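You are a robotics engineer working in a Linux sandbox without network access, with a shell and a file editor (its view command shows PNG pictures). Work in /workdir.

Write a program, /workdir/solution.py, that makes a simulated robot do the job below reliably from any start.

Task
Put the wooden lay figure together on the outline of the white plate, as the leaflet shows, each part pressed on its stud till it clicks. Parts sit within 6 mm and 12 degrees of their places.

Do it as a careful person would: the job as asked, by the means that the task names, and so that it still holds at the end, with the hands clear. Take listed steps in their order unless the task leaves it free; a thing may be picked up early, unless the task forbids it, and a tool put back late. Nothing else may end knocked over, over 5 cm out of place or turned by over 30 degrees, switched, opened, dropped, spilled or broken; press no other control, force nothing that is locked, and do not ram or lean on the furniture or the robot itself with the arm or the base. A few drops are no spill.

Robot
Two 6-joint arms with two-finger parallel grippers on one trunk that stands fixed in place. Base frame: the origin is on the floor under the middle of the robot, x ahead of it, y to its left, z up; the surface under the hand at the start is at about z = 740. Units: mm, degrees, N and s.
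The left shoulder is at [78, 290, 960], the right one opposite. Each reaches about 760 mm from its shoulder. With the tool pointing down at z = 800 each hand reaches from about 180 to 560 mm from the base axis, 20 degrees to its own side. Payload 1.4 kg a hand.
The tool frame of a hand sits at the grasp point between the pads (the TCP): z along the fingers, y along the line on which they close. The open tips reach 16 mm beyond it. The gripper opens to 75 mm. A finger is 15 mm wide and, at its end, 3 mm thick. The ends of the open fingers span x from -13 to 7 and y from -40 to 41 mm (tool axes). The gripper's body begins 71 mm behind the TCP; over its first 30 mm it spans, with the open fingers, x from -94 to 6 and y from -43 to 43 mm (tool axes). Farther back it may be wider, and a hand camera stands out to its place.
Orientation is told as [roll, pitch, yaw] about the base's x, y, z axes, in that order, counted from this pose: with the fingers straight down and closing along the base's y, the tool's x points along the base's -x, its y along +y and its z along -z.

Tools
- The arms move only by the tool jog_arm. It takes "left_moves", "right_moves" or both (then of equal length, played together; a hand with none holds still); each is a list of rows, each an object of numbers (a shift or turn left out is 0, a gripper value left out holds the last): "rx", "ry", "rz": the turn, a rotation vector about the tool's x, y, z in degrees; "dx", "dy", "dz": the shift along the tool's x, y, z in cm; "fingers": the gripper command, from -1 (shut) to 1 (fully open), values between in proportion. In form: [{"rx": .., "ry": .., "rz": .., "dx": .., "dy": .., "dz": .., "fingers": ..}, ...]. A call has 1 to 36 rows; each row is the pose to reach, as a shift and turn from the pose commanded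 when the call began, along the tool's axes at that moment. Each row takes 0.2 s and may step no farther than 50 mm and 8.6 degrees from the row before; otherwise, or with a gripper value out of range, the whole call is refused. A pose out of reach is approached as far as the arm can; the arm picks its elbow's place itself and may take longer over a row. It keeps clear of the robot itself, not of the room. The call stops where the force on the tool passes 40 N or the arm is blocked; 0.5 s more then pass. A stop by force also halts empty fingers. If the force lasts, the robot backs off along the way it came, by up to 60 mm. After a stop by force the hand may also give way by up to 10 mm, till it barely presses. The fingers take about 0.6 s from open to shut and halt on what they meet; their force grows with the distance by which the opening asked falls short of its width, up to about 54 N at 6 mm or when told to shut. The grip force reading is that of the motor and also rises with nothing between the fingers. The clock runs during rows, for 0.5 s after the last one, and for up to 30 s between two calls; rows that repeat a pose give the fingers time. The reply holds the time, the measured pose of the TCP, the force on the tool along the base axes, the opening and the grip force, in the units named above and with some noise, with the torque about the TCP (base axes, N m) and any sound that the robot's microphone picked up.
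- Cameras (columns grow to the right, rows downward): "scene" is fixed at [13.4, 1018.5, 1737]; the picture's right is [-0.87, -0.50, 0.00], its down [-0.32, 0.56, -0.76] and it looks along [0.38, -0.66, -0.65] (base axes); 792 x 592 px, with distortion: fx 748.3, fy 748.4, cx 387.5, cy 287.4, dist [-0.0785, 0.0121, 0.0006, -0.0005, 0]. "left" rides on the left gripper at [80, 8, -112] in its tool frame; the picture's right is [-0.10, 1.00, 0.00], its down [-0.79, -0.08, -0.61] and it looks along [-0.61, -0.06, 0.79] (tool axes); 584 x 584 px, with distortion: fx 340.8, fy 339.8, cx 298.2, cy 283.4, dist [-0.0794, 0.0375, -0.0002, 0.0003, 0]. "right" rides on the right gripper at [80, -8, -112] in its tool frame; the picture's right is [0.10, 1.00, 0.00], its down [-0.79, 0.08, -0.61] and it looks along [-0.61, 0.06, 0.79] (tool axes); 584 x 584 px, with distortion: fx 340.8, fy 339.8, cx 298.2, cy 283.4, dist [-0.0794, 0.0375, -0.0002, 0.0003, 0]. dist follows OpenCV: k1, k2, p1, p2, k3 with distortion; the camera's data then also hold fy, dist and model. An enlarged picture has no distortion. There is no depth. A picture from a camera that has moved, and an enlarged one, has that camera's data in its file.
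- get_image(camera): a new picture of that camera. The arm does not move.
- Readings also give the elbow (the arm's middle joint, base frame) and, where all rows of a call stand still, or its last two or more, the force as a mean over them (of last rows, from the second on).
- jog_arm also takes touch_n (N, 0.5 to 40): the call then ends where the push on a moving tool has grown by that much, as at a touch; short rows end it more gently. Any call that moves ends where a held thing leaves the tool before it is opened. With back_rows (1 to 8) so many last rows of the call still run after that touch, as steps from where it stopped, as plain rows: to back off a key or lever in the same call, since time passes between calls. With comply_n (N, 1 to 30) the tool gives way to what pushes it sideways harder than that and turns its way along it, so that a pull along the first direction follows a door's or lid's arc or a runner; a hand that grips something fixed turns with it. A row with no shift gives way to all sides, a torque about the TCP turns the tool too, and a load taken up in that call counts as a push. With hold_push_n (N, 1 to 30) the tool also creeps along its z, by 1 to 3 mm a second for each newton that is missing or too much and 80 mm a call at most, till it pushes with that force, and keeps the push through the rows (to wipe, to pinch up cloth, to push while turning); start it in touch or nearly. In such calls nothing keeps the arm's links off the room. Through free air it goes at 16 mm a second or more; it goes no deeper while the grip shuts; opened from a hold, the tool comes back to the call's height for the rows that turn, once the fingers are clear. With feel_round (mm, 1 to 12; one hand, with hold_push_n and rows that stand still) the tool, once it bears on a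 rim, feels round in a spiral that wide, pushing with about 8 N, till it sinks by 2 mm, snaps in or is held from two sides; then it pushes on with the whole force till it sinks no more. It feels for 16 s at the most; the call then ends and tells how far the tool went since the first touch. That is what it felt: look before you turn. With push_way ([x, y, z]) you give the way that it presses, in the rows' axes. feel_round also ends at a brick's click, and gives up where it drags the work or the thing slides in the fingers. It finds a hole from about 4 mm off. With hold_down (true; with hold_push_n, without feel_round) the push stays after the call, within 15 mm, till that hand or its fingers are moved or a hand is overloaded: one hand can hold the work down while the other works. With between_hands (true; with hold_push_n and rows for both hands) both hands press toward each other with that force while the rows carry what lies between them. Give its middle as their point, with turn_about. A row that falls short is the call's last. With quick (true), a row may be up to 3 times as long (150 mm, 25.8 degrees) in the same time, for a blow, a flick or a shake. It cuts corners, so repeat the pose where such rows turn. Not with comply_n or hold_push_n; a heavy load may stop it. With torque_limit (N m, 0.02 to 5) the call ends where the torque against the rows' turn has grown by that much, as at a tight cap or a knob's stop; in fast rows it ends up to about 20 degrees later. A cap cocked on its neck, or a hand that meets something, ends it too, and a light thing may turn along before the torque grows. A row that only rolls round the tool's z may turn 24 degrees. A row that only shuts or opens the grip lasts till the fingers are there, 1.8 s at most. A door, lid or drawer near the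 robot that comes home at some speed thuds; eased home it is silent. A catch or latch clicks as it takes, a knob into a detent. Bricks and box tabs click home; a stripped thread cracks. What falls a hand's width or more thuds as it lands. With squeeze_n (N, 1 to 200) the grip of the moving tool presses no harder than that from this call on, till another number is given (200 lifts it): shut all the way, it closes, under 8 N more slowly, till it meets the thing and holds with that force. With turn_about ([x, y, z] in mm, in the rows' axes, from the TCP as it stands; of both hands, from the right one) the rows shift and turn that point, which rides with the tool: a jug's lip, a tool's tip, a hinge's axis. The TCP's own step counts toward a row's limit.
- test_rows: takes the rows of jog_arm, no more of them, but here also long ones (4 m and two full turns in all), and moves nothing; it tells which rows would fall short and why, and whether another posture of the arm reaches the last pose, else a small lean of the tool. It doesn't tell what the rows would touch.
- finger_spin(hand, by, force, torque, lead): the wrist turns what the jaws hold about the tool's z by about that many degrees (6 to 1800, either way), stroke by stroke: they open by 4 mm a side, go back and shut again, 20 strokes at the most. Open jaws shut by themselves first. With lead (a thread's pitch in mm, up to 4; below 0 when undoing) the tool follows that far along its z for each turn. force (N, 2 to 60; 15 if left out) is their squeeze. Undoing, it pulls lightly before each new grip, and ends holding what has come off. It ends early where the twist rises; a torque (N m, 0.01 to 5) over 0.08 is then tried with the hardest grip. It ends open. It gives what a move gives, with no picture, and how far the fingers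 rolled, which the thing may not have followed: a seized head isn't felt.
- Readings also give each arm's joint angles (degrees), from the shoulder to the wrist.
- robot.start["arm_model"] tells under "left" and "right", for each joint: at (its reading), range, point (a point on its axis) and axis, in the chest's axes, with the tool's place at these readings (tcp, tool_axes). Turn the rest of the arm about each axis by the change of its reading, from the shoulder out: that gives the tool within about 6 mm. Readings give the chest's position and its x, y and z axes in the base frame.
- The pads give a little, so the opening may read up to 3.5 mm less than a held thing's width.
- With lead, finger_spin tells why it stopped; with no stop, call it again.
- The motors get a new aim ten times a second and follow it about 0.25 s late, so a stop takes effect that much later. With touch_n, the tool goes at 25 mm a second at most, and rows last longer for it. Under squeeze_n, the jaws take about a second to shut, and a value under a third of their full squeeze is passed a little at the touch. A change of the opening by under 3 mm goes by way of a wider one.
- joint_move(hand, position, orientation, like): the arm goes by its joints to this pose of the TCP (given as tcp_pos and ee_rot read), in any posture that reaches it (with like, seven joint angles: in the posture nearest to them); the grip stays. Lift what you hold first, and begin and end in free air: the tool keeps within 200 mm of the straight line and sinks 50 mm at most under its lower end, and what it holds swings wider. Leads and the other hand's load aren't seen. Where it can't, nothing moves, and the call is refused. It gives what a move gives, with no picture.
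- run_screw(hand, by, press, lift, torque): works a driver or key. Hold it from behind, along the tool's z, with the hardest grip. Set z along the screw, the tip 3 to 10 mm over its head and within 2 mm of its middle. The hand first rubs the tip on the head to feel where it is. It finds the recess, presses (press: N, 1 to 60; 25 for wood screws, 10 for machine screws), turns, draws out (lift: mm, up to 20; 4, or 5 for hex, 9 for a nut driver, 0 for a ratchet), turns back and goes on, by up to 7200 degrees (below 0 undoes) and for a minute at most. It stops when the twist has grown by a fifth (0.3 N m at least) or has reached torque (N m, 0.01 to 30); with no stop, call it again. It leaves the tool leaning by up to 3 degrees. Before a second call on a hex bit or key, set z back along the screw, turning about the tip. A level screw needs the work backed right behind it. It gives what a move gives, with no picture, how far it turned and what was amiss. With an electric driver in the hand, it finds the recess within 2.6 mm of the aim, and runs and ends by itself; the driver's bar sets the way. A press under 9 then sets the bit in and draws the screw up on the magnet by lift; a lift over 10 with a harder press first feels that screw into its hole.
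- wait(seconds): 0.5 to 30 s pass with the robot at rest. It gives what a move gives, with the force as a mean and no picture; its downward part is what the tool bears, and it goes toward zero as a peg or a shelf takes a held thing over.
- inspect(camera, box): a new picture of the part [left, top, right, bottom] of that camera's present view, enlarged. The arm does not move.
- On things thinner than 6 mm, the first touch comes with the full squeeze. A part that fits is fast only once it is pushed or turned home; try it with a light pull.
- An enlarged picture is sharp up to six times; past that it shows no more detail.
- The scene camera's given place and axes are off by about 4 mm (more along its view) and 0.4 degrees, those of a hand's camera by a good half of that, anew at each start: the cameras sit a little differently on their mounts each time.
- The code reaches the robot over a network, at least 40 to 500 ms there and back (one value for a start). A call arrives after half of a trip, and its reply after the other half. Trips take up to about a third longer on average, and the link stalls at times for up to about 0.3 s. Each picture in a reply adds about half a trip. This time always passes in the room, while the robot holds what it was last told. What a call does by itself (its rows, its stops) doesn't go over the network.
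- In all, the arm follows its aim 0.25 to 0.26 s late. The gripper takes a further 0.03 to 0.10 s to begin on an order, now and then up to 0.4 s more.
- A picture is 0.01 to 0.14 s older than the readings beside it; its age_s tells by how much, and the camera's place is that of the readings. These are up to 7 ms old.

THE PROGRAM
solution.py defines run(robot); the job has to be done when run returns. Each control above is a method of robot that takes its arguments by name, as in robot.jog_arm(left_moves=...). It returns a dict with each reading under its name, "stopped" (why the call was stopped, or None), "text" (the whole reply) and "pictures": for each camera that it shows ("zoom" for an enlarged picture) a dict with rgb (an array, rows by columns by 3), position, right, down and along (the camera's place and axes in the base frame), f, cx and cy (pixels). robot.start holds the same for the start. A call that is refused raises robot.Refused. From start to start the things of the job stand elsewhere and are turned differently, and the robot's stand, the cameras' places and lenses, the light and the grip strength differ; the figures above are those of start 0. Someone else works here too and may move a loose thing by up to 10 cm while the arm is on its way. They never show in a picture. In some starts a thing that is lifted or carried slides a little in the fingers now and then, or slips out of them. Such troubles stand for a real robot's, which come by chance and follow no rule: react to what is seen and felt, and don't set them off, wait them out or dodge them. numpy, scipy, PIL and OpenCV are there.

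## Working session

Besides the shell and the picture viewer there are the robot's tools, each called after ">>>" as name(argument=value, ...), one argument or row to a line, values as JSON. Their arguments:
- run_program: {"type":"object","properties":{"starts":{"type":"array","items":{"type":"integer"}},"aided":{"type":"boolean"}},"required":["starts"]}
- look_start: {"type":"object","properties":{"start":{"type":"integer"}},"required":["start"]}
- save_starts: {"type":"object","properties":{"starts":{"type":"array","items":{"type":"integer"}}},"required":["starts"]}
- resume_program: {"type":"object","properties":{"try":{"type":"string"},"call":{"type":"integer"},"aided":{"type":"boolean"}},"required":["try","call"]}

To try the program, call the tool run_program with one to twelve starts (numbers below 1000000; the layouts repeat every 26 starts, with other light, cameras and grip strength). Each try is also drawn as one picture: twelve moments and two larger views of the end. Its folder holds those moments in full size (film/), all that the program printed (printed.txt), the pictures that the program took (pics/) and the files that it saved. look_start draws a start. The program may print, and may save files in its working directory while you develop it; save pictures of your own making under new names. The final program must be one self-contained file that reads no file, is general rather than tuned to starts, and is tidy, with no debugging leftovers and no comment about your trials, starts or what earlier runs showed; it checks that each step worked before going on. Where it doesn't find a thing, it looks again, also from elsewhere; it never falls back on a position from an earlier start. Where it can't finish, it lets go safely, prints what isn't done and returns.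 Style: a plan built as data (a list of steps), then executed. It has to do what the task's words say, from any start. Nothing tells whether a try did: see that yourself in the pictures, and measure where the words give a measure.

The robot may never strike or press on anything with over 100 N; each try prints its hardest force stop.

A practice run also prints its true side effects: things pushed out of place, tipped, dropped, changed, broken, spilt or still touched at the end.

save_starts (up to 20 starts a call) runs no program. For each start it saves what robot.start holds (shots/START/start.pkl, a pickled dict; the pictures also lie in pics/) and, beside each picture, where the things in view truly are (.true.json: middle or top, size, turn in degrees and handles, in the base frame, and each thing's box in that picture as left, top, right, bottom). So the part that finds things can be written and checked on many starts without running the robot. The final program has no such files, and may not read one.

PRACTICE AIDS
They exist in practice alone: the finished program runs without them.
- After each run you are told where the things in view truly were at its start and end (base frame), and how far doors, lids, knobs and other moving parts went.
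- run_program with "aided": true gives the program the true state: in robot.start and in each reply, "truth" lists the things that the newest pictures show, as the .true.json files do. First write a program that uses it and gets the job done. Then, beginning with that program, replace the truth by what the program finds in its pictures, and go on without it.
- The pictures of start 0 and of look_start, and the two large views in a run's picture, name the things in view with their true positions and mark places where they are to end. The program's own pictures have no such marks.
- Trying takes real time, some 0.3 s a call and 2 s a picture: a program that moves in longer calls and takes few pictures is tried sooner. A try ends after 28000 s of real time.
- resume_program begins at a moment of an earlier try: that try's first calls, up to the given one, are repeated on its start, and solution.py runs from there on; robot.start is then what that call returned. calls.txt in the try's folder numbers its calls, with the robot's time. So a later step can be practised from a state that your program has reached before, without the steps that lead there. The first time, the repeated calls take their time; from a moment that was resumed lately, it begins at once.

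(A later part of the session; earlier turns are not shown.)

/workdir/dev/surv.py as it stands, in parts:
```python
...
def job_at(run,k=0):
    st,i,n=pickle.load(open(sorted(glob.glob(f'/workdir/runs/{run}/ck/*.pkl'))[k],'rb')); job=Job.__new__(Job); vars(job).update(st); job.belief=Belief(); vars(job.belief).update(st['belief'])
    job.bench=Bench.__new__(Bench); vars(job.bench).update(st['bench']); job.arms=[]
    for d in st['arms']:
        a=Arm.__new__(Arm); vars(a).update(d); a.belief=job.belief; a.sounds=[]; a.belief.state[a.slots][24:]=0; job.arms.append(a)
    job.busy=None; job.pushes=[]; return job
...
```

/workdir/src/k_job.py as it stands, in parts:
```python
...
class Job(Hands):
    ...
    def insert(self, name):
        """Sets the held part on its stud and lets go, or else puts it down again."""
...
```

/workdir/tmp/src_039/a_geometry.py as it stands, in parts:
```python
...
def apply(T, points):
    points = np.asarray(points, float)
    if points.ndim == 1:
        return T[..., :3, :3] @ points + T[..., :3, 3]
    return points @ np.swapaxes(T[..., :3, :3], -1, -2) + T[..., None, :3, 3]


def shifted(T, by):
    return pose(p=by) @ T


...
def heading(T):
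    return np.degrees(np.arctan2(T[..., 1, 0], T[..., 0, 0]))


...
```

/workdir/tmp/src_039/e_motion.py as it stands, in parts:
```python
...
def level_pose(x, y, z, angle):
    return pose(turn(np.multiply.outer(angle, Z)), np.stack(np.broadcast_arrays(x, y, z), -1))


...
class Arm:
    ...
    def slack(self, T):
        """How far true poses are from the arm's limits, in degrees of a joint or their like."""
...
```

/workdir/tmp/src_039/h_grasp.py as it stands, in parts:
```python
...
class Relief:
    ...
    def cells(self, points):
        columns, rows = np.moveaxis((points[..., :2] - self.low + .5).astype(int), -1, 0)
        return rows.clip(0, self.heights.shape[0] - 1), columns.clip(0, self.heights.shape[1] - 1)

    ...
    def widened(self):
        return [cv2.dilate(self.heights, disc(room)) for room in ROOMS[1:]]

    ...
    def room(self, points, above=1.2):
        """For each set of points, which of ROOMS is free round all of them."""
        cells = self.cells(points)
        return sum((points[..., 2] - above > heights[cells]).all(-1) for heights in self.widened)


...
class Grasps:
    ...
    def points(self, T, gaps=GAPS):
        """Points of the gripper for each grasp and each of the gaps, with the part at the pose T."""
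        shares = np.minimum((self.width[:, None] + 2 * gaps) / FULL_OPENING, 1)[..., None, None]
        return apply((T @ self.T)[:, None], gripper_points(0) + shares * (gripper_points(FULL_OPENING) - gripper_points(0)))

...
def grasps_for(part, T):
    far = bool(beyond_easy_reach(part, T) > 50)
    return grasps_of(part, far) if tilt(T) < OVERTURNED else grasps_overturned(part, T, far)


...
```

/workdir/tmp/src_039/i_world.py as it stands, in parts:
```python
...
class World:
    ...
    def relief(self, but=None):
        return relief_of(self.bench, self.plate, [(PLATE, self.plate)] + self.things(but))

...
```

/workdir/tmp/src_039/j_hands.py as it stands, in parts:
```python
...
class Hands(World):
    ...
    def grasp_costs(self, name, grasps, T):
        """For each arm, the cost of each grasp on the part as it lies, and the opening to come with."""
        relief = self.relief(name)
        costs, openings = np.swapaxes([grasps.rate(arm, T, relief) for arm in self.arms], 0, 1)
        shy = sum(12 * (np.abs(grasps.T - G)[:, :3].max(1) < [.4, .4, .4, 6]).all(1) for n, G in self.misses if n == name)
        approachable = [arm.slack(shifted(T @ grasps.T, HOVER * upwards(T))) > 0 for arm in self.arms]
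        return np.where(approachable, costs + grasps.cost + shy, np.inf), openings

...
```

```bash
cd /workdir; cat src/h_grasp.py
```

```text
# ------------------------------------------------------------------------------------------- choosing grasps

ROOMS = np.array([0, 1, 2, 3.5, 5, 8])  # free room round the fingers
ROOM_COST = np.array([np.inf, 6, 2.5, 1, .3, 0])
GAPS = np.array([2.5, 4.5, 8])  # between each finger and the part when the gripper is opened for it
LEANS = np.array([-38, -30, -20, -10, 0, 10, 20, 30, 38, 45, 50])  # about the closing line; above 0 the camera goes down
FAR_LEANS = np.array([46, 50, 53])  # for the utmost reach; at the last the camera all but touches the board
SEAT_ROLLS = np.array([0, -4, 4, -7, 7])  # an eye still slips over its stud when rolled this much, which adds reach
REGRASP_COST = 7.
AWKWARD = 16.  # a part whose best grasp costs more is first slid to a better place
OVERTURNED = 42.  # a part that is tilted by more is turned upright by passing it from hand to hand
MEETING_ROOM = (330, -70, 860), (450, 70, 990)  # corners of the space in which the hands meet


class Relief:
    """The heights of things, mm by mm, and how much room points have above them."""

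    def __init__(self, low, high, floor):
        self.low = np.array(low)
        self.heights = np.full((np.array(high) - self.low)[::-1], floor, np.float32)

    def cells(self, points):
        columns, rows = np.moveaxis((points[..., :2] - self.low + .5).astype(int), -1, 0)
        return rows.clip(0, self.heights.shape[0] - 1), columns.clip(0, self.heights.shape[1] - 1)

    def add_slab(self, corners):
        mask = cv2.fillConvexPoly(np.zeros(self.heights.shape, np.uint8), np.c_[self.cells(corners)[::-1]].astype(np.int32), 1)
        np.maximum(self.heights, corners[0, 2], out=self.heights, where=mask > 0)

    def add(self, shape, T):
        points = apply(T, shape.skin)
        np.maximum.at(self.heights, self.cells(points), points[:, 2].astype(np.float32))

    @cached_property
    def widened(self):
        return [cv2.dilate(self.heights, disc(room)) for room in ROOMS[1:]]

    def sunk(self, points):
        """For each set of points, how far it would have to rise to be clear."""
        return (self.heights[self.cells(points)] - points[..., 2]).max(-1)

    def room(self, points, above=1.2):
        """For each set of points, which of ROOMS is free round all of them."""
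        cells = self.cells(points)
        return sum((points[..., 2] - above > heights[cells]).all(-1) for heights in self.widened)


def relief_of(bench, plate, things):
    relief = Relief(*ROOM_CORNERS, bench.backdrop)
    for T, low, high, z in ((bench.frame, bench.low, bench.high, BOARD_TOP - PLATE_TOP), (plate, *PLATE_CORNERS[::2], 0)):
        relief.add_slab(apply(T, np.array([[*low, z], [high[0], low[1], z], [*high, z], [low[0], high[1], z]])))
    for shape, T in things:
        relief.add(shape, T)
    return relief


def pinch(at, yaw, lean, depth=4.5):
    """The tool with its lowest tip at the height of a point, and so many mm of the end of its pads centred on it."""
    R = turn(yaw * Z) @ turn(-lean * Y) @ DOWN
    edges = np.array([[FINGER[0, 1], 0, FINGER[0, 0]], [FINGER[1, 1], 0, FINGER[1, 0]], [FINGER[1, 2], 0, FINGER[1, 0]],
                      [FINGER[0, 2], 0, FINGER[0, 0]]], float)
    rim = along(edges, .5)[0] @ R.T
    end = rim[rim[:, 2] < rim[:, 2].min() + depth]
    return pose(R, np.array(at) - [*(end[:, :2].min(0) + end[:, :2].max(0)) / 2, end[:, 2].min()])


@dataclass
class Grasps:
    T: np.ndarray  # the tool in the part's frame
    width: np.ndarray
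    cost: np.ndarray
    seat_cost: np.ndarray  # on top of that, for seating the part with this grasp
    room: np.ndarray  # that the part itself leaves, for each of GAPS

    def __getitem__(self, k):
        return Grasps(*(field[k] for field in vars(self).values()))

    def points(self, T, gaps=GAPS):
        """Points of the gripper for each grasp and each of the gaps, with the part at the pose T."""
        shares = np.minimum((self.width[:, None] + 2 * gaps) / FULL_OPENING, 1)[..., None, None]
        return apply((T @ self.T)[:, None], gripper_points(0) + shares * (gripper_points(FULL_OPENING) - gripper_points(0)))

    @staticmethod
    def of(shape, rows, T=HERE, floor=0.):
        """Grasps from rows of pose, width and costs, on a shape that lies at the pose T."""
        own = Relief(T[:2, 3].astype(int) - 160, T[:2, 3].astype(int) + 160, floor)
        own.add(shape, T)
        grasps = Grasps(*map(np.array, zip(*rows)), None)
        return replace(grasps, room=own.room(grasps.points(T)))

    @staticmethod
    def held(load, shorts):
        """A grasp as it has turned out, with the part let go so much short of its place."""
        grasps = Grasps.of(load.part, [(shifted(load.tool, short * Z), load.width + 1.5, short, load.seat_cost) for short in shorts])
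        grasps.room[:] = [2, 3, 3]
        return grasps

    @staticmethod
    def at(shape, sites, T=HERE, floor=0., far=False):
        """The grasps that the shape leaves room for.  A site: point, yaw, width, cost and cost for seating."""
        ways = [*product((0, 180), LEANS), *far * [*product((-10, 0, 10, 170, 180, 190), FAR_LEANS)]]
        rows = [(inv(T) @ pinch(at, yaw + way, lean), width, cost + (lean / 30) ** 2 + (way % 180 > 0),
                 seat + (max(lean - 15, 0) / 9) ** 2) for at, yaw, width, cost, seat in sites for way, lean in ways]
        grasps = Grasps.of(shape, rows, T, floor)
        return grasps[grasps.room.max(1) > 0]

    def rate(self, arm, T, relief):
        """The cost of each grasp on the part at the pose T, and the opening to come with."""
        cost, opening = reach_cost(arm.slack(T @ self.T)), np.zeros(len(self.T))
        k = np.flatnonzero(np.isfinite(cost))
        rooms = np.minimum(relief.room(self[k].points(T)), self.room[k])
        cost[k] += ROOM_COST[rooms.max(1)]
        opening[k] = np.minimum(self.width[k] + 2 * GAPS[rooms.argmax(1)], FULL_OPENING)
        return cost, opening

    def rate_seat(self, arm, T, relief, spare=2.):
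        """The cost of seating the part at the pose T with each grasp, the roll to do it at, and the opening to let go with."""
        seats = np.array([T @ seat_roll(roll) for roll in SEAT_ROLLS])
        tools = seats[:, None] @ self.T
        costs = 2 * reach_cost(np.minimum(arm.slack(tools), arm.slack(shifted(tools, 20 * Z))) - spare)
        costs += (SEAT_ROLLS[:, None] / 2.5) ** 2
        best, cost, rooms = costs.argmin(0), costs.min(0) + self.seat_cost, np.zeros((len(self.T), 2), int)
        k = np.flatnonzero(np.isfinite(cost))
        rooms[k] = relief.room(self[k].points(seats[best[k]], GAPS[:2]))
        return cost + .7 * ROOM_COST[rooms[:, 0]], SEAT_ROLLS[best], self.width + 2 * np.where(rooms[:, 1] > 1, GAPS[1], GAPS[0])

    def rate_beside(self, held, width):
        """The cost of each grasp while the other gripper, that wide, holds the part at the pose held."""
        opening = round(width + 2 * GAPS[1])
        points = self.points(HERE)[:, 1]
        coming = np.concatenate([points, points - 15 * self.T[:, None, :3, 2]], 1)
        room = outside_gripper(apply(inv(held), coming), opening)
        for own in np.unique(self.width[room > 2].round()):
            k = np.flatnonzero((self.width.round() == own) & (room > 2))
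            room[k] = np.minimum(room[k], outside_gripper(apply(inv(self.T[k]) @ held, gripper_points(opening)), own + 2 * GAPS[1]))
        return np.where(room > 2, self.cost + ROOM_COST[self.room[:, 1]] + (8 - room).clip(0), np.inf)


def seat_roll(roll):
    return turned_about(EYE_BOTTOM * Z, turn(roll * X))


def reach_cost(slack):
    return np.where(slack > 2.5, (17 - slack).clip(0) ** 2 / 25, np.inf)


@lru_cache(maxsize=None)
def grasps_of(part, far=False):
    """Where an upright part can be held: across its body, by its eye, a lug or a stud, or lengthwise."""
    never, sites = np.inf, []
    if part.kind == "pelvis":
        sites += [((6, 0, z), 0, 54, extra, 0) for z, extra in ((3.5, 0), (7, 1))]
        sites += [((6, 0, 4), yaw, 56, 6, never) for yaw in (-18, 18)]
        sites += [((-2.5, y, 9.3), 90, 35, 5, never) for y in (-10, 0, 10)]
    else:
        xs, widths = part.plan[:8:-1].T
        slopes = np.abs(np.gradient(widths, xs))
        for k in {widths[:7].argmax(), *(i for i in (2, 4, 6) if slopes[i] < .22)}:
            width = 2 * np.interp(xs[k] + np.array([-4, 0, 4]), xs, widths).max()
            sites += [((xs[k], 0, z), 0, width, 8 * slopes[k] + extra, xs[k] / 25) for z, extra in ((3, 0), (6, 1.2), (9, 4))]
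        k = widths[:7].argmax()
        sites += [((xs[k], 0, 3.5), yaw, 2 * widths[k] + 1, 6, never) for yaw in (-20, 20)]
        sites += [((0, 0, 9.4), yaw, 2 * LUG_RADIUS, 2 + abs(yaw) / 20, .5) for yaw in (-30, -15, 0, 15, 30)]
        sites += [((0, 0, 10.8), yaw, 2 * LUG_RADIUS, 7 + abs(yaw) / 20, 2) for yaw in (-20, 0, 20)]  # for beside a step
        end = part.length + LUG_RADIUS * bool(part.studs)
        if end + LUG_RADIUS < 62 and len(part.studs) < 2:
            sites += [(((end - LUG_RADIUS) / 2, 0, 3), 90 + yaw, end + LUG_RADIUS, 3 + abs(yaw) / 4, never) for yaw in (-12, 0, 12)]
    for x, y, _ in part.studs:
        towards = np.degrees(np.arctan2(y, x - part.middle[0]))
        sites += [((x, y, 2.6), towards + yaw, 2 * LUG_RADIUS, 3 + abs(yaw) / 20, never) for yaw in (-30, 0, 30)]
        sites += [((x, y, z), towards + yaw, 2 * STUD_RADIUS, cost, never) for yaw in range(-90, 90, 30)
                  for z, cost in ((9.2, 6), (10.6, 8))[:1 + far]]
    return Grasps.at(part, sites, far=far)


def grasps_overturned(part, T, far):
    """Grasps from above on a part that lies on its side or its back: across its body, its eye or a lug, or lengthwise."""
    points, sites = apply(T, part.skin), []
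    floor, first, last = points[:, 2].min(), part.plan[:, 0].min(), part.plan[:, 0].max()
    body = [[x, 0, 8.5] for x in np.linspace(first, last, 7)[2:6]]
    ends = [[x, y, 4] for x, y, _ in part.studs] + [[0, 0, 11.5]] * (part.kind != "pelvis")
    ways, tries = [way for way in T[:3, 1:3].T if abs(way[2]) < .8], []  # tries: the closing line, the place, its skew and a cost
    for way in ways[:1] if abs(T[2, 0]) < .3 else ways:
        tries += [(way, place, 0, 0) for place in body] + [(way, place, 0, 2) for place in ends]
        tries += [(way, body[1], skew, 6) for skew in (-22, 22)]
    if abs(T[2, 0]) < .3 and len(part.studs) < 2:
        tries += [(T[:3, 0], [part.middle[0], 0, z], skew, 3 + abs(skew) / 4) for z in ([7.6] if part.studs else [9, 12])
                  for skew in (-12, 0, 12)]
    for way, place, skew, cost in tries:
        x, y, z = apply(T, place)
        yaw, top = np.degrees(np.arctan2(way[1], way[0])) - 90, points[norm(points[:, :2] - [x, y], axis=1) < 6, 2].max()
        frame = level_pose(x, y, max(floor + 3.5, z - 6, top - 18), yaw)
        local = apply(inv(frame), points)
        across = local[(np.abs(local[:, 0]) < 7) & (local[:, 2] > 0), 1]
        if np.ptp(across) < 64:
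            sites.append((apply(frame, Y * (across.min() + across.max()) / 2), yaw + skew, np.ptp(across), cost, np.inf))
    return Grasps.at(part, sites, T, floor, far)


def beyond_easy_reach(part, T):
    return max(norm(np.abs(apply(T, part.middle)[:2]) - [60, 300]) - 580, 0)


def grasps_for(part, T):
    far = bool(beyond_easy_reach(part, T) > 50)
    return grasps_of(part, far) if tilt(T) < OVERTURNED else grasps_overturned(part, T, far)


def upwards(T):
    """The way from which a part at this pose is approached."""
    return T[:3, 2] if tilt(T) < OVERTURNED else Z


def pushed(part, T, at, way):
    """The poses that a part passes through while a point of it is pushed along the way."""
    poses = [T]
    for _ in range(5):
        point = apply(poses[-1], at)
        lever = point - apply(poses[-1], part.middle)
        angle = np.degrees(np.cross(lever, way / 5)[2] / (lever @ lever + part.radius ** 2 / 3))
        poses.append(shifted(turned_about(point, turn(angle * Z)) @ poses[-1], way / 5))
    return np.array(poses[1:])


def slides_for(part, T, arms, bench, plate, around):
    """Pushes that would make a part easier to grasp: their costs, the part's point to push and the way.

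    around is the relief without the part.  A part goes up a step only where it rests on its edge already.
    """
    grasps, corners, found = grasps_for(part, T), apply(T, part.corners), []
    levels = bench.level(corners, plate)
    on_edge = ((levels > levels.min()) & (np.abs(bench.outside(corners, plate)).min(0) > 2) & (corners[:, 2] > levels - 4)).any()
    ways = np.multiply.outer([20, 35, 70], turn(np.outer(np.arange(0, 360, 30), Z)) @ X).reshape(-1, 3)
    for aside, way in product((0, -.5, .5), ways):
        at = part.middle + aside * part.radius * X
        poses = pushed(part, T, at, way)
        on_way, end = apply(poses, part.corners[::2]), poses[-1]
        climbs, flat = (bench.level(on_way, plate) - on_way[..., 2]).max() > 5, bench.flat_under(on_way[-1], plate, 3)
        if apply(inv(bench.frame), on_way[-1])[:, 1].min() < bench.low[1] + 10 or climbs and not on_edge:
            continue
        if flat and tilt(T) < OVERTURNED:
            end = level_pose(*end[:3, 3], heading(end))
        end = bench.rested(part, end, plate)
        ends = [turned_about(apply(end, part.middle), turn(angle * Z)) @ end for angle in (-25, 0, 25)]
        cost = np.mean([min(25, *((grasps.cost + grasps.rate(arm, P, around)[0]).min() for arm in arms)) for P in ends])
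        distance = beyond_easy_reach(part, end)
        if cost < 20 or distance < beyond_easy_reach(part, T) - 8:
            blocked = (around.heights[around.cells(on_way)] - np.maximum(bench.level(on_way, plate), on_way[..., 2])).max() > 5
            found.append((cost + distance / 10 + norm(way) / 30 + 3 * abs(aside) + 2 * climbs + 12 * blocked + 6 * ~flat, at, way))
    return sorted(found, key=lambda f: f[0])


def pusher(arm, point, top, way, around, relief):
    """The cost and the pose from which the shut fingers best push a point of a part, which is that high, along the way."""
    bearing = np.degrees(np.arctan2(point[1] - 300 * SIDE[arm.hand], point[0] - 60))
    veer, lean, spin, behind = (a.reshape(-1, 1) for a in np.meshgrid(
        [-30, -15, 0, 15, 30], [0, 20, 35, 45, 50, 55], [-108, -90, -45, 0, 45, 90, 108], np.arange(6, 60, 3)))
    R = turn((bearing + veer) * Z) @ turn(-lean * Y) @ turn(spin * Z) @ DOWN
    tools = pose(R, point - behind * unit(way) - R @ (FINGER_TIP * Z))
    k = np.flatnonzero(arm.slack(tools) > 0)
    tools, points = tools[k], apply(tools[k], gripper_points(0))
    others = np.max([around.sunk(points + share * way) for share in np.linspace(0, 1, 7)], axis=0) + 4
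    rise = np.maximum(relief.sunk(points) + 1, others)[:, None] * Z
    meets = relief.sunk(points + rise[:, None] + 10 * unit(way)) > 2
    hook = np.minimum(top - apply(tools, FINGER_TIP * Z)[:, 2] - rise[:, 2], 10)
    slack = np.min([arm.slack(shifted(tools, rise + by)) for by in (0 * Z, 30 * Z, way)], axis=0)
    costs = reach_cost(slack) + 1.5 * (10 - hook) + (lean / 30 + np.abs(spin) / 90 + np.abs(veer) / 30 + behind / 40)[k, 0]
    options = zip(np.where(meets & (hook > 2), costs, np.inf), shifted(tools, rise))
    return min(options, key=lambda option: option[0], default=(np.inf, None))


def apart(arm, tool):
    """Where a hand comes from to meet the other one."""
    return shifted(tool @ pose(p=-70 * Z), 60 * SIDE[arm.hand] * Y)


def meeting(part, giver, held, width, taker):
    """How a part that is held so can best be passed on: the cost, the part's pose and the taker's grasp."""
    def cost_for(arm, tools):
        wrist = SIDE[arm.hand] * apply(tools, [-HAND_OFFSET, 0, -HAND_LENGTH])[:, 1]
        costs, k = np.full(len(tools), np.inf), np.flatnonzero(wrist > 70)
        low = apply(tools[k], gripper_points(FULL_OPENING)[::3])[..., 2].min(1)
        slack = np.minimum(arm.slack(tools[k]), arm.slack(apart(arm, tools[k])))
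        costs[k] = np.where(low > PLATE_TOP + 45, reach_cost(.7 * slack) + (170 - wrist[k]).clip(0) / 40, np.inf)
        return costs

    turns = Rotation.random(6000, random_state=0).as_matrix()
    poses = pose(turns, np.random.default_rng(0).uniform(*MEETING_ROOM, (len(turns), 3)) - turns @ part.middle)
    giving = cost_for(giver, poses @ held)
    poses, giving = poses[np.isfinite(giving)], giving[np.isfinite(giving)]
    grasps = grasps_of(part)
    beside = grasps.rate_beside(held, width)
    best = np.argsort(beside)[:80]
    costs = giving + np.array([cost_for(taker, poses @ grasps.T[k]) + beside[k] for k in best])
    k, i = np.unravel_index(costs.argmin(), costs.shape)
    return costs[k, i], poses[i], grasps[best[k]]


def free_spots(part, bench, plate, things, keep_free=None):
    """Poses in which the part could lie flat and clear of the rest, and a cost for each.

    With keep_free, a later pose of the plate, they are off the plate and off its way there.
    """
    taken = Relief(*ROOM_CORNERS, 0)
    for shape, T in [(PLATE, plate)] + things:
        taken.add(shape, T)
    for share in np.linspace(0, 1, 4) if keep_free is not None else ():
        taken.add_slab(apply(blend(plate, keep_free, share), np.c_[PLATE_CORNERS, np.zeros(4)]))
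    distance = cv2.distanceTransform((taken.heights == 0).astype(np.uint8), cv2.DIST_L2, 3)
    middles = bench.grid(np.arange(bench.low[0] - 110, bench.high[0] + 110, 21.), np.arange(bench.low[1] + 15, bench.high[1] - 10, 17.),
                         PLATE_TOP).reshape(-1, 3)
    middles = middles[distance[taken.cells(middles)] > 20]
    turns = turn(np.outer(np.arange(0, 360, 22.5), Z))
    poses = pose(turns, middles[:, None] - turns @ (part.middle * [1, 1, 0])).reshape(-1, 4, 4)
    flat = part.corners[:, :2]
    rim = apply(poses, along(np.c_[flat[ConvexHull(flat).vertices[::4]]] @ np.eye(2, 3), 12)[0])
    room = distance[taken.cells(rim)].min(1)
    good = (room > 13) & bench.flat_under(rim, plate, 7) & (apply(inv(bench.frame), rim)[..., 1].min(1) > bench.low[1] + 5)
    poses[:, 2, 3] = bench.level(rim[:, 0], plate)
    return poses[good], (32 - room[good]).clip(0) / 8


def best_spot(spots, relief, first, second):
    """The cheapest spot to put a part on with one of the first grasps, for taking it up with one of the second.

    Each of the two is a list of arm, grasps and their costs.  Gives the total cost, the spot, and the first
    grasp as its arm, index and opening.
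    """
    poses, bound = spots[0], spots[1].copy()
    for choices in (first, second) if second else (first,):
        bound += np.min([(costs + reach_cost(arm.slack(poses[:, None] @ grasps.T))).min(1) for arm, grasps, costs in choices], axis=0)
    best = np.inf, None, None
    for k in np.argsort(bound)[:120]:
        if bound[k] >= best[0] - .3:
            break
        total, chosen = spots[1][k], []
        for choices in (first, second) if second else (first,):
            rated = [(arm, costs, *grasps.rate(arm, poses[k], relief)) for arm, grasps, costs in choices]
            arm, costs, extra, opening = min(rated, key=lambda r: (r[1] + r[2]).min())
            i = (costs + extra).argmin()
            total += costs[i] + extra[i]
            chosen.append((arm, i, opening[i]))
        if total < best[0]:
            best = total, poses[k], chosen[0]
    return best


def shortlist(arms, grasps, costs, most=36):
    """For each arm that has any, its cheapest grasps with their costs."""
    picks = [np.argsort(c)[:min(most, np.isfinite(c).sum())] for c in costs]
    return [(arm, grasps[k], c[k]) for arm, c, k in zip(arms, costs, picks) if len(k)]
```

View /workdir/runs/040_start75/film.png

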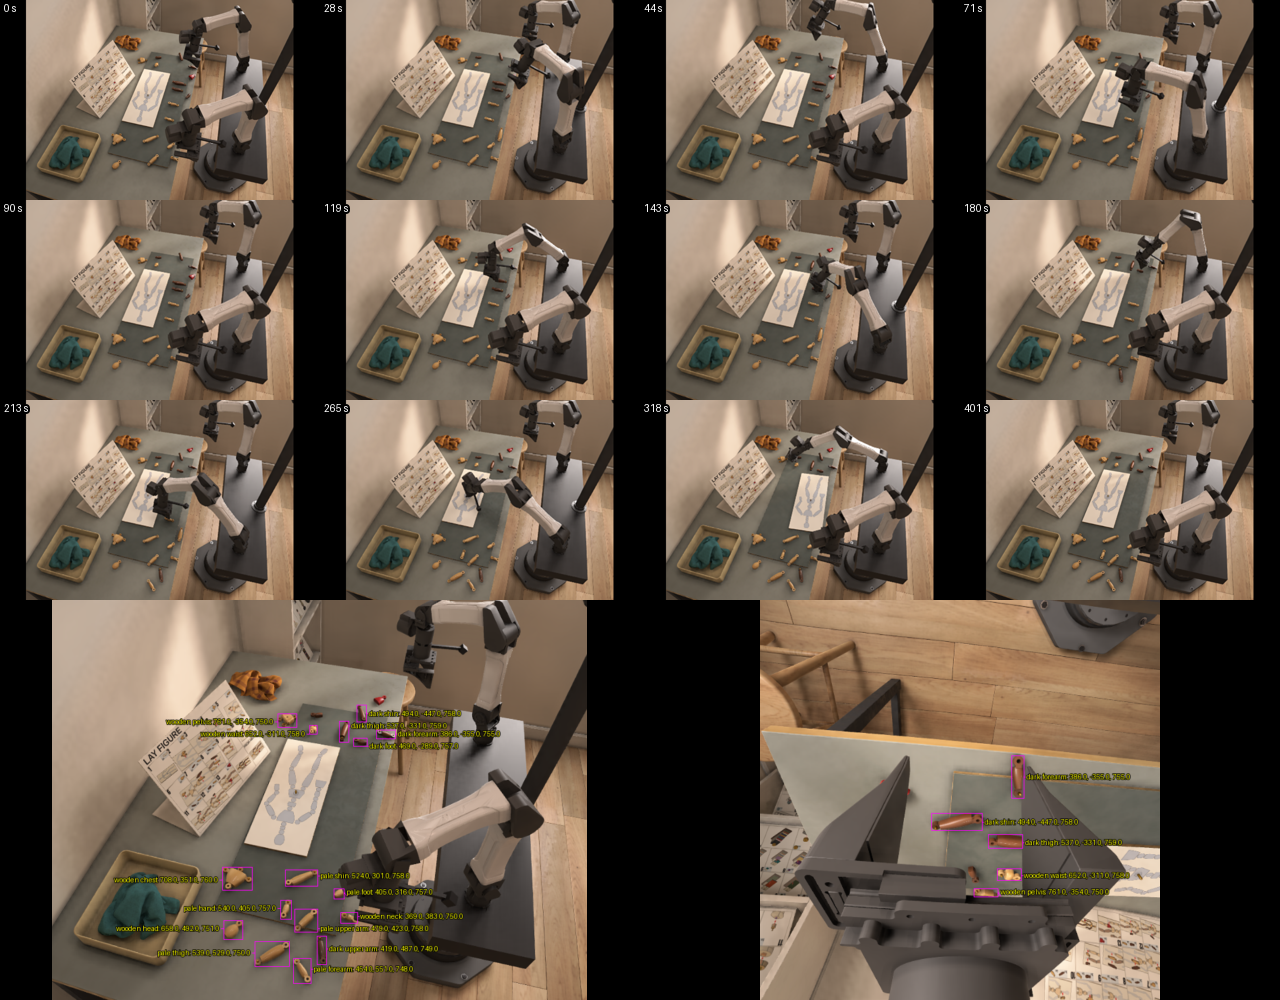

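```bash
cd /workdir; python - <<'E'
import cv2,numpy as np
d='runs/040_start75/dbg/'
ims=[cv2.imread(d+f) for f in ('0181_refit_wooden_pelvis.jpg','0196_refit_wooden_pelvis.jpg','0211_refit_wooden_pelvis.jpg')]
cv2.imwrite('tmp/a.jpg',np.hstack([cv2.resize(i,(500,500)) for i in ims]))
E
cat dev/surv.py; ls runs/040_start75/ck; ls -d runs/*start23 runs/*start49; cat src/f_plate.py
```

```text
# the survey's views of a run, with the belief of its first checkpoint
from aid import *
import json
from poses import pictures,picture
def job_at(run,k=0):
    st,i,n=pickle.load(open(sorted(glob.glob(f'/workdir/runs/{run}/ck/*.pkl'))[k],'rb')); job=Job.__new__(Job); vars(job).update(st); job.belief=Belief(); vars(job.belief).update(st['belief'])
    job.bench=Bench.__new__(Bench); vars(job.bench).update(st['bench']); job.arms=[]
    for d in st['arms']:
        a=Arm.__new__(Arm); vars(a).update(d); a.belief=job.belief; a.sounds=[]; a.belief.state[a.slots][24:]=0; job.arms.append(a)
    job.busy=None; job.pushes=[]; return job
def calls(run): return {int(l.split()[0]):l for l in open(f'/workdir/runs/{run}/calls.txt') if l.split()[0].isdigit()}
def view_at(job,run,n,hand,width=75):
    p=picture(pictures(run)[n]); a=job.arms[hand=='right']; a.read=camera_pose(p)@inv(a.mount); v=View(p,a.tool@a.camera); v.blind=[(gripper_shape(width),inv(a.camera))]; return v
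def survey_views(run):
    job=job_at(run); out=[]
    for n,f in pictures(run).items():
        if json.load(open(f))['f']<345 and len(out)<6: out.append(view_at(job,run,n,'left' if len(out)<3 else 'right'))
    return job,out
def job_new(run,k):
    job0,views=survey_views(run); job=job_at(run,k); job.bench=Bench(views,job0.bench.frame); return job
01_0069.pkl
02_0164.pkl
03_0178.pkl
runs/030_start23
runs/032_start23
runs/033_start23
runs/036_start23


# ------------------------------------------------------------------------------------------ finding the plate

BOARD_SIZE = np.array([901, 341])
ROOM_CORNERS = (130, -800), (982, 800)  # of the part of the table that matters
WARM = .13  # wood and the bag are warmer in colour than table, board and plate by more than this


def plate_guesses(view, count=3):
    """Likely poses of the plate: its printed figure is matched to the picture as seen from above."""
    cell, origin = 4., np.array([150., -550])
    grid = np.stack(np.meshgrid(np.arange(200), np.arange(275)), -1) * cell + origin
    pixels = view.project(np.concatenate([grid, np.full((275, 200, 1), PLATE_TOP)], -1))
    grey = cv2.remap(view.image(1.).min(2), pixels.astype(np.float32), None, cv2.INTER_LINEAR)
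    white = np.percentile(grey[view.inside(pixels)], 98)
    above = np.clip((grey / white - .6) / .35, 0, 1).astype(np.float32)

    def bands(picture):
        return cv2.GaussianBlur(picture, (0, 0), 1) - .85 * cv2.GaussianBlur(picture, (0, 0), 4)

    above, guesses = cv2.copyMakeBorder(bands(above), *[70] * 4, cv2.BORDER_CONSTANT), []
    for angle in range(-180, 180, 3):
        drawing = np.zeros((141, 141), np.float32)
        for figure, shade in [(np.c_[PLATE_CORNERS, np.zeros(4)], 1.)] + [(f, .6) for f in PLATE.figures]:
            corners = (figure @ turn(Z * angle).T)[:, :2] / cell + 70
            cv2.fillPoly(drawing, [(corners * 16).astype(np.int32)], shade, shift=4)
        _, score, _, at = cv2.minMaxLoc(cv2.matchTemplate(above, bands(drawing), cv2.TM_CCORR))
        guesses.append((score, level_pose(*(origin + cell * np.array(at)), PLATE_TOP, angle)))
    best = []
    for _, T in sorted(guesses, key=lambda g: -g[0]):
        if all(gap(T, other)[0] > 20 or gap(T, other)[1] > 8 for other in best):
            best.append(T)
    return best[:count]


def fit_plate(views, sigma):
    fits = [view.fit([(PLATE, HERE)], T, sigma, (8, 6, 4, 3, 2, 2))
            for view in views for T in plate_guesses(view)]
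    return max(fits, key=lambda fit: fit.share)


def disc(radius):
    span = np.arange(-int(radius), int(radius) + 1)
    return (np.hypot(*np.meshgrid(span, span)) <= radius + .45).astype(np.uint8)


def from_above(view, picture, points):
    """The picture's values at a grid of points; not a number where the camera can't see them."""
    local = apply(inv(view.T), points)
    pixels = view.pixels(local).astype(np.float32)
    values = cv2.remap(np.where(view.blocked(), np.nan, picture).astype(np.float32), pixels, None, cv2.INTER_LINEAR)
    return np.where(view.inside(pixels) & (local[..., 2] > 30), values, np.nan)


class Bench:
    """The board that the plate lies on and the table's near edge, in the frame of the plate as it lay at first."""

    def __init__(self, views, plate):
        self.frame = plate
        xs, ys = np.arange(-760, 760, 2.), np.arange(-480, 300, 2.)

        def rises(cue, z, axis, band):
            """How steadily the cue rises at each place along one axis, taken over a band of the other."""
            layers = np.array([from_above(view, cue(view), self.grid(xs, ys, z)) for view in views])
            layers = layers[:, band] if axis == 0 else np.swapaxes(layers, 1, 2)[:, band]
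            steps = np.ma.masked_invalid(np.gradient(layers, axis=2)).reshape(-1, layers.shape[2])
            return np.convolve(steps.clip(-.05, .05).filled(0).sum(0) / (steps.count(0) + 30), [1, 2, 1], "same")

        def dark_stretch(places, first, last, axis):
            """Where the board begins along an axis; it is darker than the table, and the plate lies on it."""
            fits = np.interp(places + BOARD_SIZE[axis], places, last) - first
            holds = (places < PLATE_CORNERS[0, axis] + 15) & (places + BOARD_SIZE[axis] > PLATE_CORNERS[2, axis] - 15)
            return places[holds][fits[holds].argmax()]

        (x0, y0), (x1, y1) = PLATE_CORNERS[0], PLATE_CORNERS[2]
        sides = rises(View.shade, BOARD_TOP, 0, (ys > y0 - 60) & (ys < y1 - 10))
        left = dark_stretch(xs, sides, sides, 0)
        width = (xs > left) & (xs < left + BOARD_SIZE[0])
        beside = width & ((xs < x0 - 15) | (xs > x1 + 15))
        front = dark_stretch(ys, rises(View.shade, TABLE_TOP, 1, beside), rises(View.shade, BOARD_TOP, 1, beside), 1)
        self.low = np.array([left, front])
        self.high = self.low + BOARD_SIZE
        ahead = (ys < front - 14) & (ys > front - 120)
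        self.edge = ys[ahead][rises(View.warmth, TABLE_TOP, 1, width)[ahead].argmin()]
        self.backdrop = self.heights_behind(views)

    def heights_behind(self, views):
        """The heights, mm by mm, of the table and of the big things behind the board; they rise as the leaflet leans."""
        cell = 4
        grid = np.stack([*np.meshgrid(*(np.arange(*ends, cell) + cell / 2 for ends in zip(*ROOM_CORNERS)))], -1)
        grid = np.dstack([grid, np.full(grid.shape[:2], TABLE_TOP)])
        off_board, behind = self.outside(grid, self.frame)[0], apply(inv(self.frame), grid)[..., 1] > PLATE_CORNERS[2, 1] + 12
        table, layers = (off_board > 10) & (off_board < 70) & ~behind, []
        for view in views:
            cues = [np.ma.masked_invalid(from_above(view, cue, grid)) for cue in (view.shade() / .2, view.warmth() / WARM)]
            layers.append(np.ma.maximum(*(cue - np.ma.median(cue[table]) for cue in cues)))
        odd = cv2.morphologyEx(((np.ma.median(layers, 0).filled(0) > 1) & behind).astype(np.uint8), cv2.MORPH_CLOSE, disc(1))
        big = cv2.dilate(cv2.morphologyEx(odd, cv2.MORPH_OPEN, np.ones((15, 19))), disc(2))
        depth = cell * np.maximum.accumulate(big, 1).cumsum(1, float)
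        return np.kron(TABLE_TOP + np.minimum(2.6 * depth + 20 * (depth > 0), 300), np.ones((cell, cell))).astype(np.float32)

    def grid(self, xs, ys, z):
        return apply(self.frame, np.stack(np.broadcast_arrays(xs, ys[:, None], z - PLATE_TOP), -1))

    def outside(self, points, plate):
        """How far the points lie outside the board, and outside the plate (below 0: inside)."""
        boxes = (self.frame, self.low, self.high), (plate, PLATE_CORNERS[0], PLATE_CORNERS[2])
        plans = [(apply(inv(T), points)[..., :2], low, high) for T, low, high in boxes]
        return [np.maximum(low - xy, xy - high).max(-1) for xy, low, high in plans]

    def level(self, points, plate):
        off_board, off_plate = self.outside(points, plate)
        return np.where(off_plate < 0, PLATE_TOP, np.where(off_board < 0, BOARD_TOP, TABLE_TOP))

    def flat_under(self, points, plate, margin):
        """Whether all the points stand over one level, clear of its edges."""
        sides = [(d.max(-1) < -margin, d.min(-1) > margin) for d in self.outside(points, plate)]
        return sides[1][0] | sides[1][1] & (sides[0][0] | sides[0][1])

    def rested(self, part, T, plate):
        corners = apply(T, part.corners)
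        return shifted(T, Z * (self.level(corners, plate) - corners[:, 2]).max())

    def clutter(self, view, plate):
        """The pixels that may be of wood without being a part: the floor and the sides of board and plate."""
        far = [[x, y, TABLE_TOP - PLATE_TOP] for x in (-1500, 1500) for y in (self.edge + 2, self.edge - 900)]
        pieces = [apply(self.frame, far)]
        for T, low, high, top in ((self.frame, self.low, self.high, -9), (plate, PLATE_CORNERS[0], PLATE_CORNERS[2], 0)):
            corners = np.array([low, [high[0], low[1]], high, [low[0], high[1]]])
            for a, b in zip(corners, np.roll(corners, -1, 0)):
                out = np.cross([*unit(b - a), 0], Z)[:2]
                if (apply(inv(T), view.T[:3, 3])[:2] - a) @ out > 0:
                    pieces.append(apply(T, prism([a - 2 * out, a + 2 * out, b - 2 * out, b + 2 * out], top - 9, top)))
        return view.painted(pieces)ls: cannot access 'runs/*start49': No such file or directory
```

View /workdir/tmp/a.jpg

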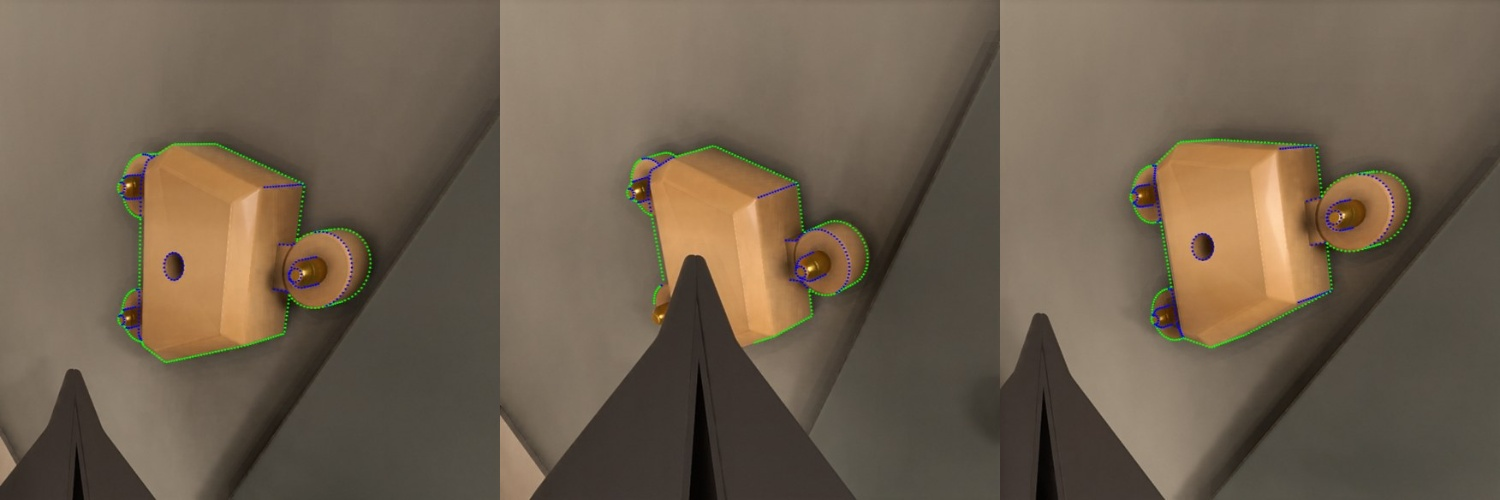

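```bash
cd /workdir; grep -n "pelvis" runs/033_start23/log.txt | cut -c1-220 | head -12; cat src/c_arm.py | sed -n 5,99p; cat > tmp/t1.py <<'E'
import sys; sys.path.insert(0,'/workdir/dev')
from surv import *
job=job_at('040_start75',2); name='wooden pelvis'; part=PARTS[name]; arm=job.arms[1]
T0=job.loose[name]; print(T0[:3,3],heading(T0),'board far',apply(job.bench.frame,[[0,job.bench.high[1],0],[350,job.bench.high[1],0]]))
for mid,hd in (([759,-345],heading(T0)),([759,-359],30),([755,-342],42),([749,-358],44)):
    T=level_pose(0,0,740,hd); T=shifted(T,np.r_[mid-apply(T,part.middle)[:2],0]); job.loose[name]=T
    g=grasps_for(part,T); relief=job.relief(name); sl=arm.slack(T@g.T); ap=arm.slack(shifted(T@g.T,HOVER*Z))
    pts=g.points(T); rooms=relief.room(pts); c,_=job.grasp_costs(name,g,T)
    print(mid,hd,'stud',apply(T,part.studs[0]),'best',c.min())
    for k in np.flatnonzero((sl>2.5)&(g.width<7))[:40]:
        P=pts[k,0]; need=relief.widened[0][relief.cells(P)]+1.2-P[:,2]; j=need.argmax()
        print('  slack %.1f %.1f lean %.0f tip'%(sl[k],ap[k],np.degrees(np.arccos(-(T@g.T[k])[2,2]))),apply(g.T[k],16*Z),'rooms',rooms[k],g.room[k],'need %.1f at'%need[j],apply(inv(T@g.T[k]),P[j]))
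E
python tmp/t1.py 2>&1 | cut -c1-200 | head -70
```

```text
UPPER_ARM, FOREARM, ELBOW_OFFSET, WRIST_LINK, HAND_LENGTH, HAND_OFFSET = 264.04, 252.21, 13.76, 74.05, 166.28, 44.0
JOINT_RANGE = np.array([[-148, 68], [-88, 118], [2, 175], [-88, 88], [2, 178], [-118, 118]])  # the first ends at the trunk
FULL_STRETCH = 512.5  # from shoulder to wrist, with the elbow still safely bent
FULL_OPENING, FINGER_TIP = 75.0, 16.0


def joints_for(hand, T):
    """Joint angles and the stretch from shoulder to wrist for tool poses."""
    s, x, z = SIDE[hand], T[..., :3, 0], T[..., :3, 2]
    wrist = T[..., :3, 3] - HAND_LENGTH * z - HAND_OFFSET * x - [60, 300 * s, 960]
    bearing = np.arctan2(wrist[..., 1], wrist[..., 0])
    out = np.stack([np.cos(bearing), np.sin(bearing), 0 * bearing], -1)
    pitch = np.arctan2((z * out).sum(-1), z[..., 2]) % (2 * np.pi)
    r = np.hypot(wrist[..., 0], wrist[..., 1]) - 20 - WRIST_LINK * np.sin(pitch)
    h = wrist[..., 2] - WRIST_LINK * np.cos(pitch)
    stretch = np.hypot(r, h)
    bend = np.arccos(np.clip((stretch ** 2 - UPPER_ARM ** 2 - FOREARM ** 2) / (2 * UPPER_ARM * FOREARM), -1, 1))
    lift = np.arctan2(r, h) - np.arctan2(FOREARM * np.sin(bend), UPPER_ARM + FOREARM * np.cos(bend))
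    swing = np.arcsin(np.clip((z * np.cross(Z, out)).sum(-1), -1, 1))
    x0 = np.cos(pitch)[..., None] * out - np.sin(pitch)[..., None] * Z
    roll = np.arctan2((x * np.cross(z, x0)).sum(-1), (x * x0).sum(-1))
    q = np.degrees(np.stack([-s * bearing, lift, bend, pitch - lift - bend, s * swing, -s * roll], -1))
    return q + [0, 0, ELBOW_OFFSET, -ELBOW_OFFSET, 90, 0], stretch


def tool_for(hand, q):
    s = SIDE[hand]
    R = turn(-s * q[0] * Z)
    p = np.array([60, 300 * s, 960]) + 20 * R[:, 0]
    for angle, length in ((q[1], UPPER_ARM), (q[2] - ELBOW_OFFSET, FOREARM), (q[3] + ELBOW_OFFSET, WRIST_LINK)):
        R = R @ turn(angle * Y)
        p = p + length * R[:, 2]
    R = R @ turn(-s * (q[4] - 90) * X) @ turn(-s * q[5] * Z)
    return pose(R, p + HAND_LENGTH * R[:, 2] + HAND_OFFSET * R[:, 0])


def drawn_in(hand, T):
    """Tool poses, moved towards the shoulder where they would overstretch the arm."""
    q, stretch = joints_for(hand, T)
    return shifted(T, -(stretch - FULL_STRETCH).clip(0)[:, None] * (turn(np.outer(-SIDE[hand] * q[:, 0], Z)) @ X))


def off_trunk(hand, T):
    """How far the camera and the wrist keep from the robot's own trunk and shoulder, for tool poses."""
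    camera, wrist = apply(T, [92, 0, -120]), apply(T, [-41, 0, -60])
    return np.min([(camera[..., ::2] - [172, 877]).max(-1), (wrist[..., ::2] - [229, 916]).max(-1),
                   norm(camera[..., :2] - [60, 300 * SIDE[hand]], axis=-1) - 61], axis=0)


def read_tool(reading, hand):
    R = Rotation.from_euler("xyz", reading[hand + "_ee_rot"], degrees=True).as_matrix() @ DOWN
    return pose(R, reading[hand + "_tcp_pos"])


# A finger in sections: z, x from and to, and the inner and outer face counted from the pad.
FINGER = np.array([[16, -4, 6.5, 0, 2.8], [-12, -31, 6.5, .3, 7.5], [-36, -56, 6.5, .8, 16.5], [-54, -94, 6.5, 1, 23.5],
                   [-72, -96, 6.5, 1, 25]])


def finger_piece(opening, side, sections):
    return np.array([[x, side * (opening / 2 + y), z] for z, x0, x1, y0, y1 in sections for x in (x0, x1) for y in (y0, y1)])


@lru_cache(maxsize=None)
def gripper_shape(opening):
    fingers = [finger_piece(opening, side, sections) for side in (-1, 1) for sections in (FINGER[:2], FINGER[1:])]
    return Shape([prism([(-96, -46), (-96, 46), (8, -46), (8, 46)], -101, -66)] + fingers)


def finger_tips(opening):
    """The ends of the fingers, with only their outline against the background to go by."""
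    tips = Shape([finger_piece(opening, side, FINGER[:2]) for side in (-1, 1)])
    free = tips.edge[:, 2] > FINGER[1, 0] + .5
    tips.edge, tips.owner, tips.sharp = tips.edge[free], tips.owner[free], np.zeros(free.sum(), bool)
    return tips


@lru_cache(maxsize=None)
def gripper_points(opening):
    """Points along the edges of the fingers, and with some room to spare round the gripper's body and camera."""
    z = np.r_[16:-12:-2.5, -12:-70:-5]
    x0, x1, y0, y1 = (np.interp(-z, -FINGER[:, 0], FINGER[:, i]) for i in (1, 2, 3, 4))
    spare = np.interp(-z, [0, 60], [0, 4])
    edges = [np.c_[x, side * (opening / 2 + y), z] for side in (-1, 1) for x in (x0 - spare, x1 + spare) for y in (y0, y1 + spare)]
    tips = [[1.2, side * (opening / 2 + y), FINGER_TIP] for side in (-1, 1) for y in FINGER[0, 3:]]
    body = along(np.array([[-100, -49, -64], [10, -49, -64], [10, 49, -64], [-100, 49, -64.]]), 10)[0]
    camera = [[x, y, z] for x, z in ((62, -96), (94, -100), (108, -118), (84, -140)) for y in (-30, -10, 10, 30)]
    wrist = [[x, y, z] for x in (-50, 90) for y in (-48, 0, 48) for z in (-135, -200)]
    return np.vstack(edges + [tips, body, camera, wrist])


def outside_gripper(points, opening):
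    """How far the nearest of each set of points keeps from the gripper, its camera and its wrist."""
    rear = Solid(prism([(-100, -49), (-100, 49), (105, -49), (105, 49)], -200, -88))
    return np.min([solid.depth(points).min(-1) for solid in [rear, *gripper_shape(opening).solids]], axis=0)
[ 761.1 -343.5  739.5] 24.504946481733484 board far [[ 717.7   -2.1  758. ]
 [ 716.1 -352.1  758. ]]
[759, -345] 24.504946481733484 stud [ 734.  -356.4  740. ] best inf
[759, -359] 30 stud [ 735.2 -372.8  740. ] best inf
[755, -342] 42 stud [ 734.6 -360.4  740. ] best inf
[749, -358] 44 stud [ 729.2 -377.1  740. ] best inf
```

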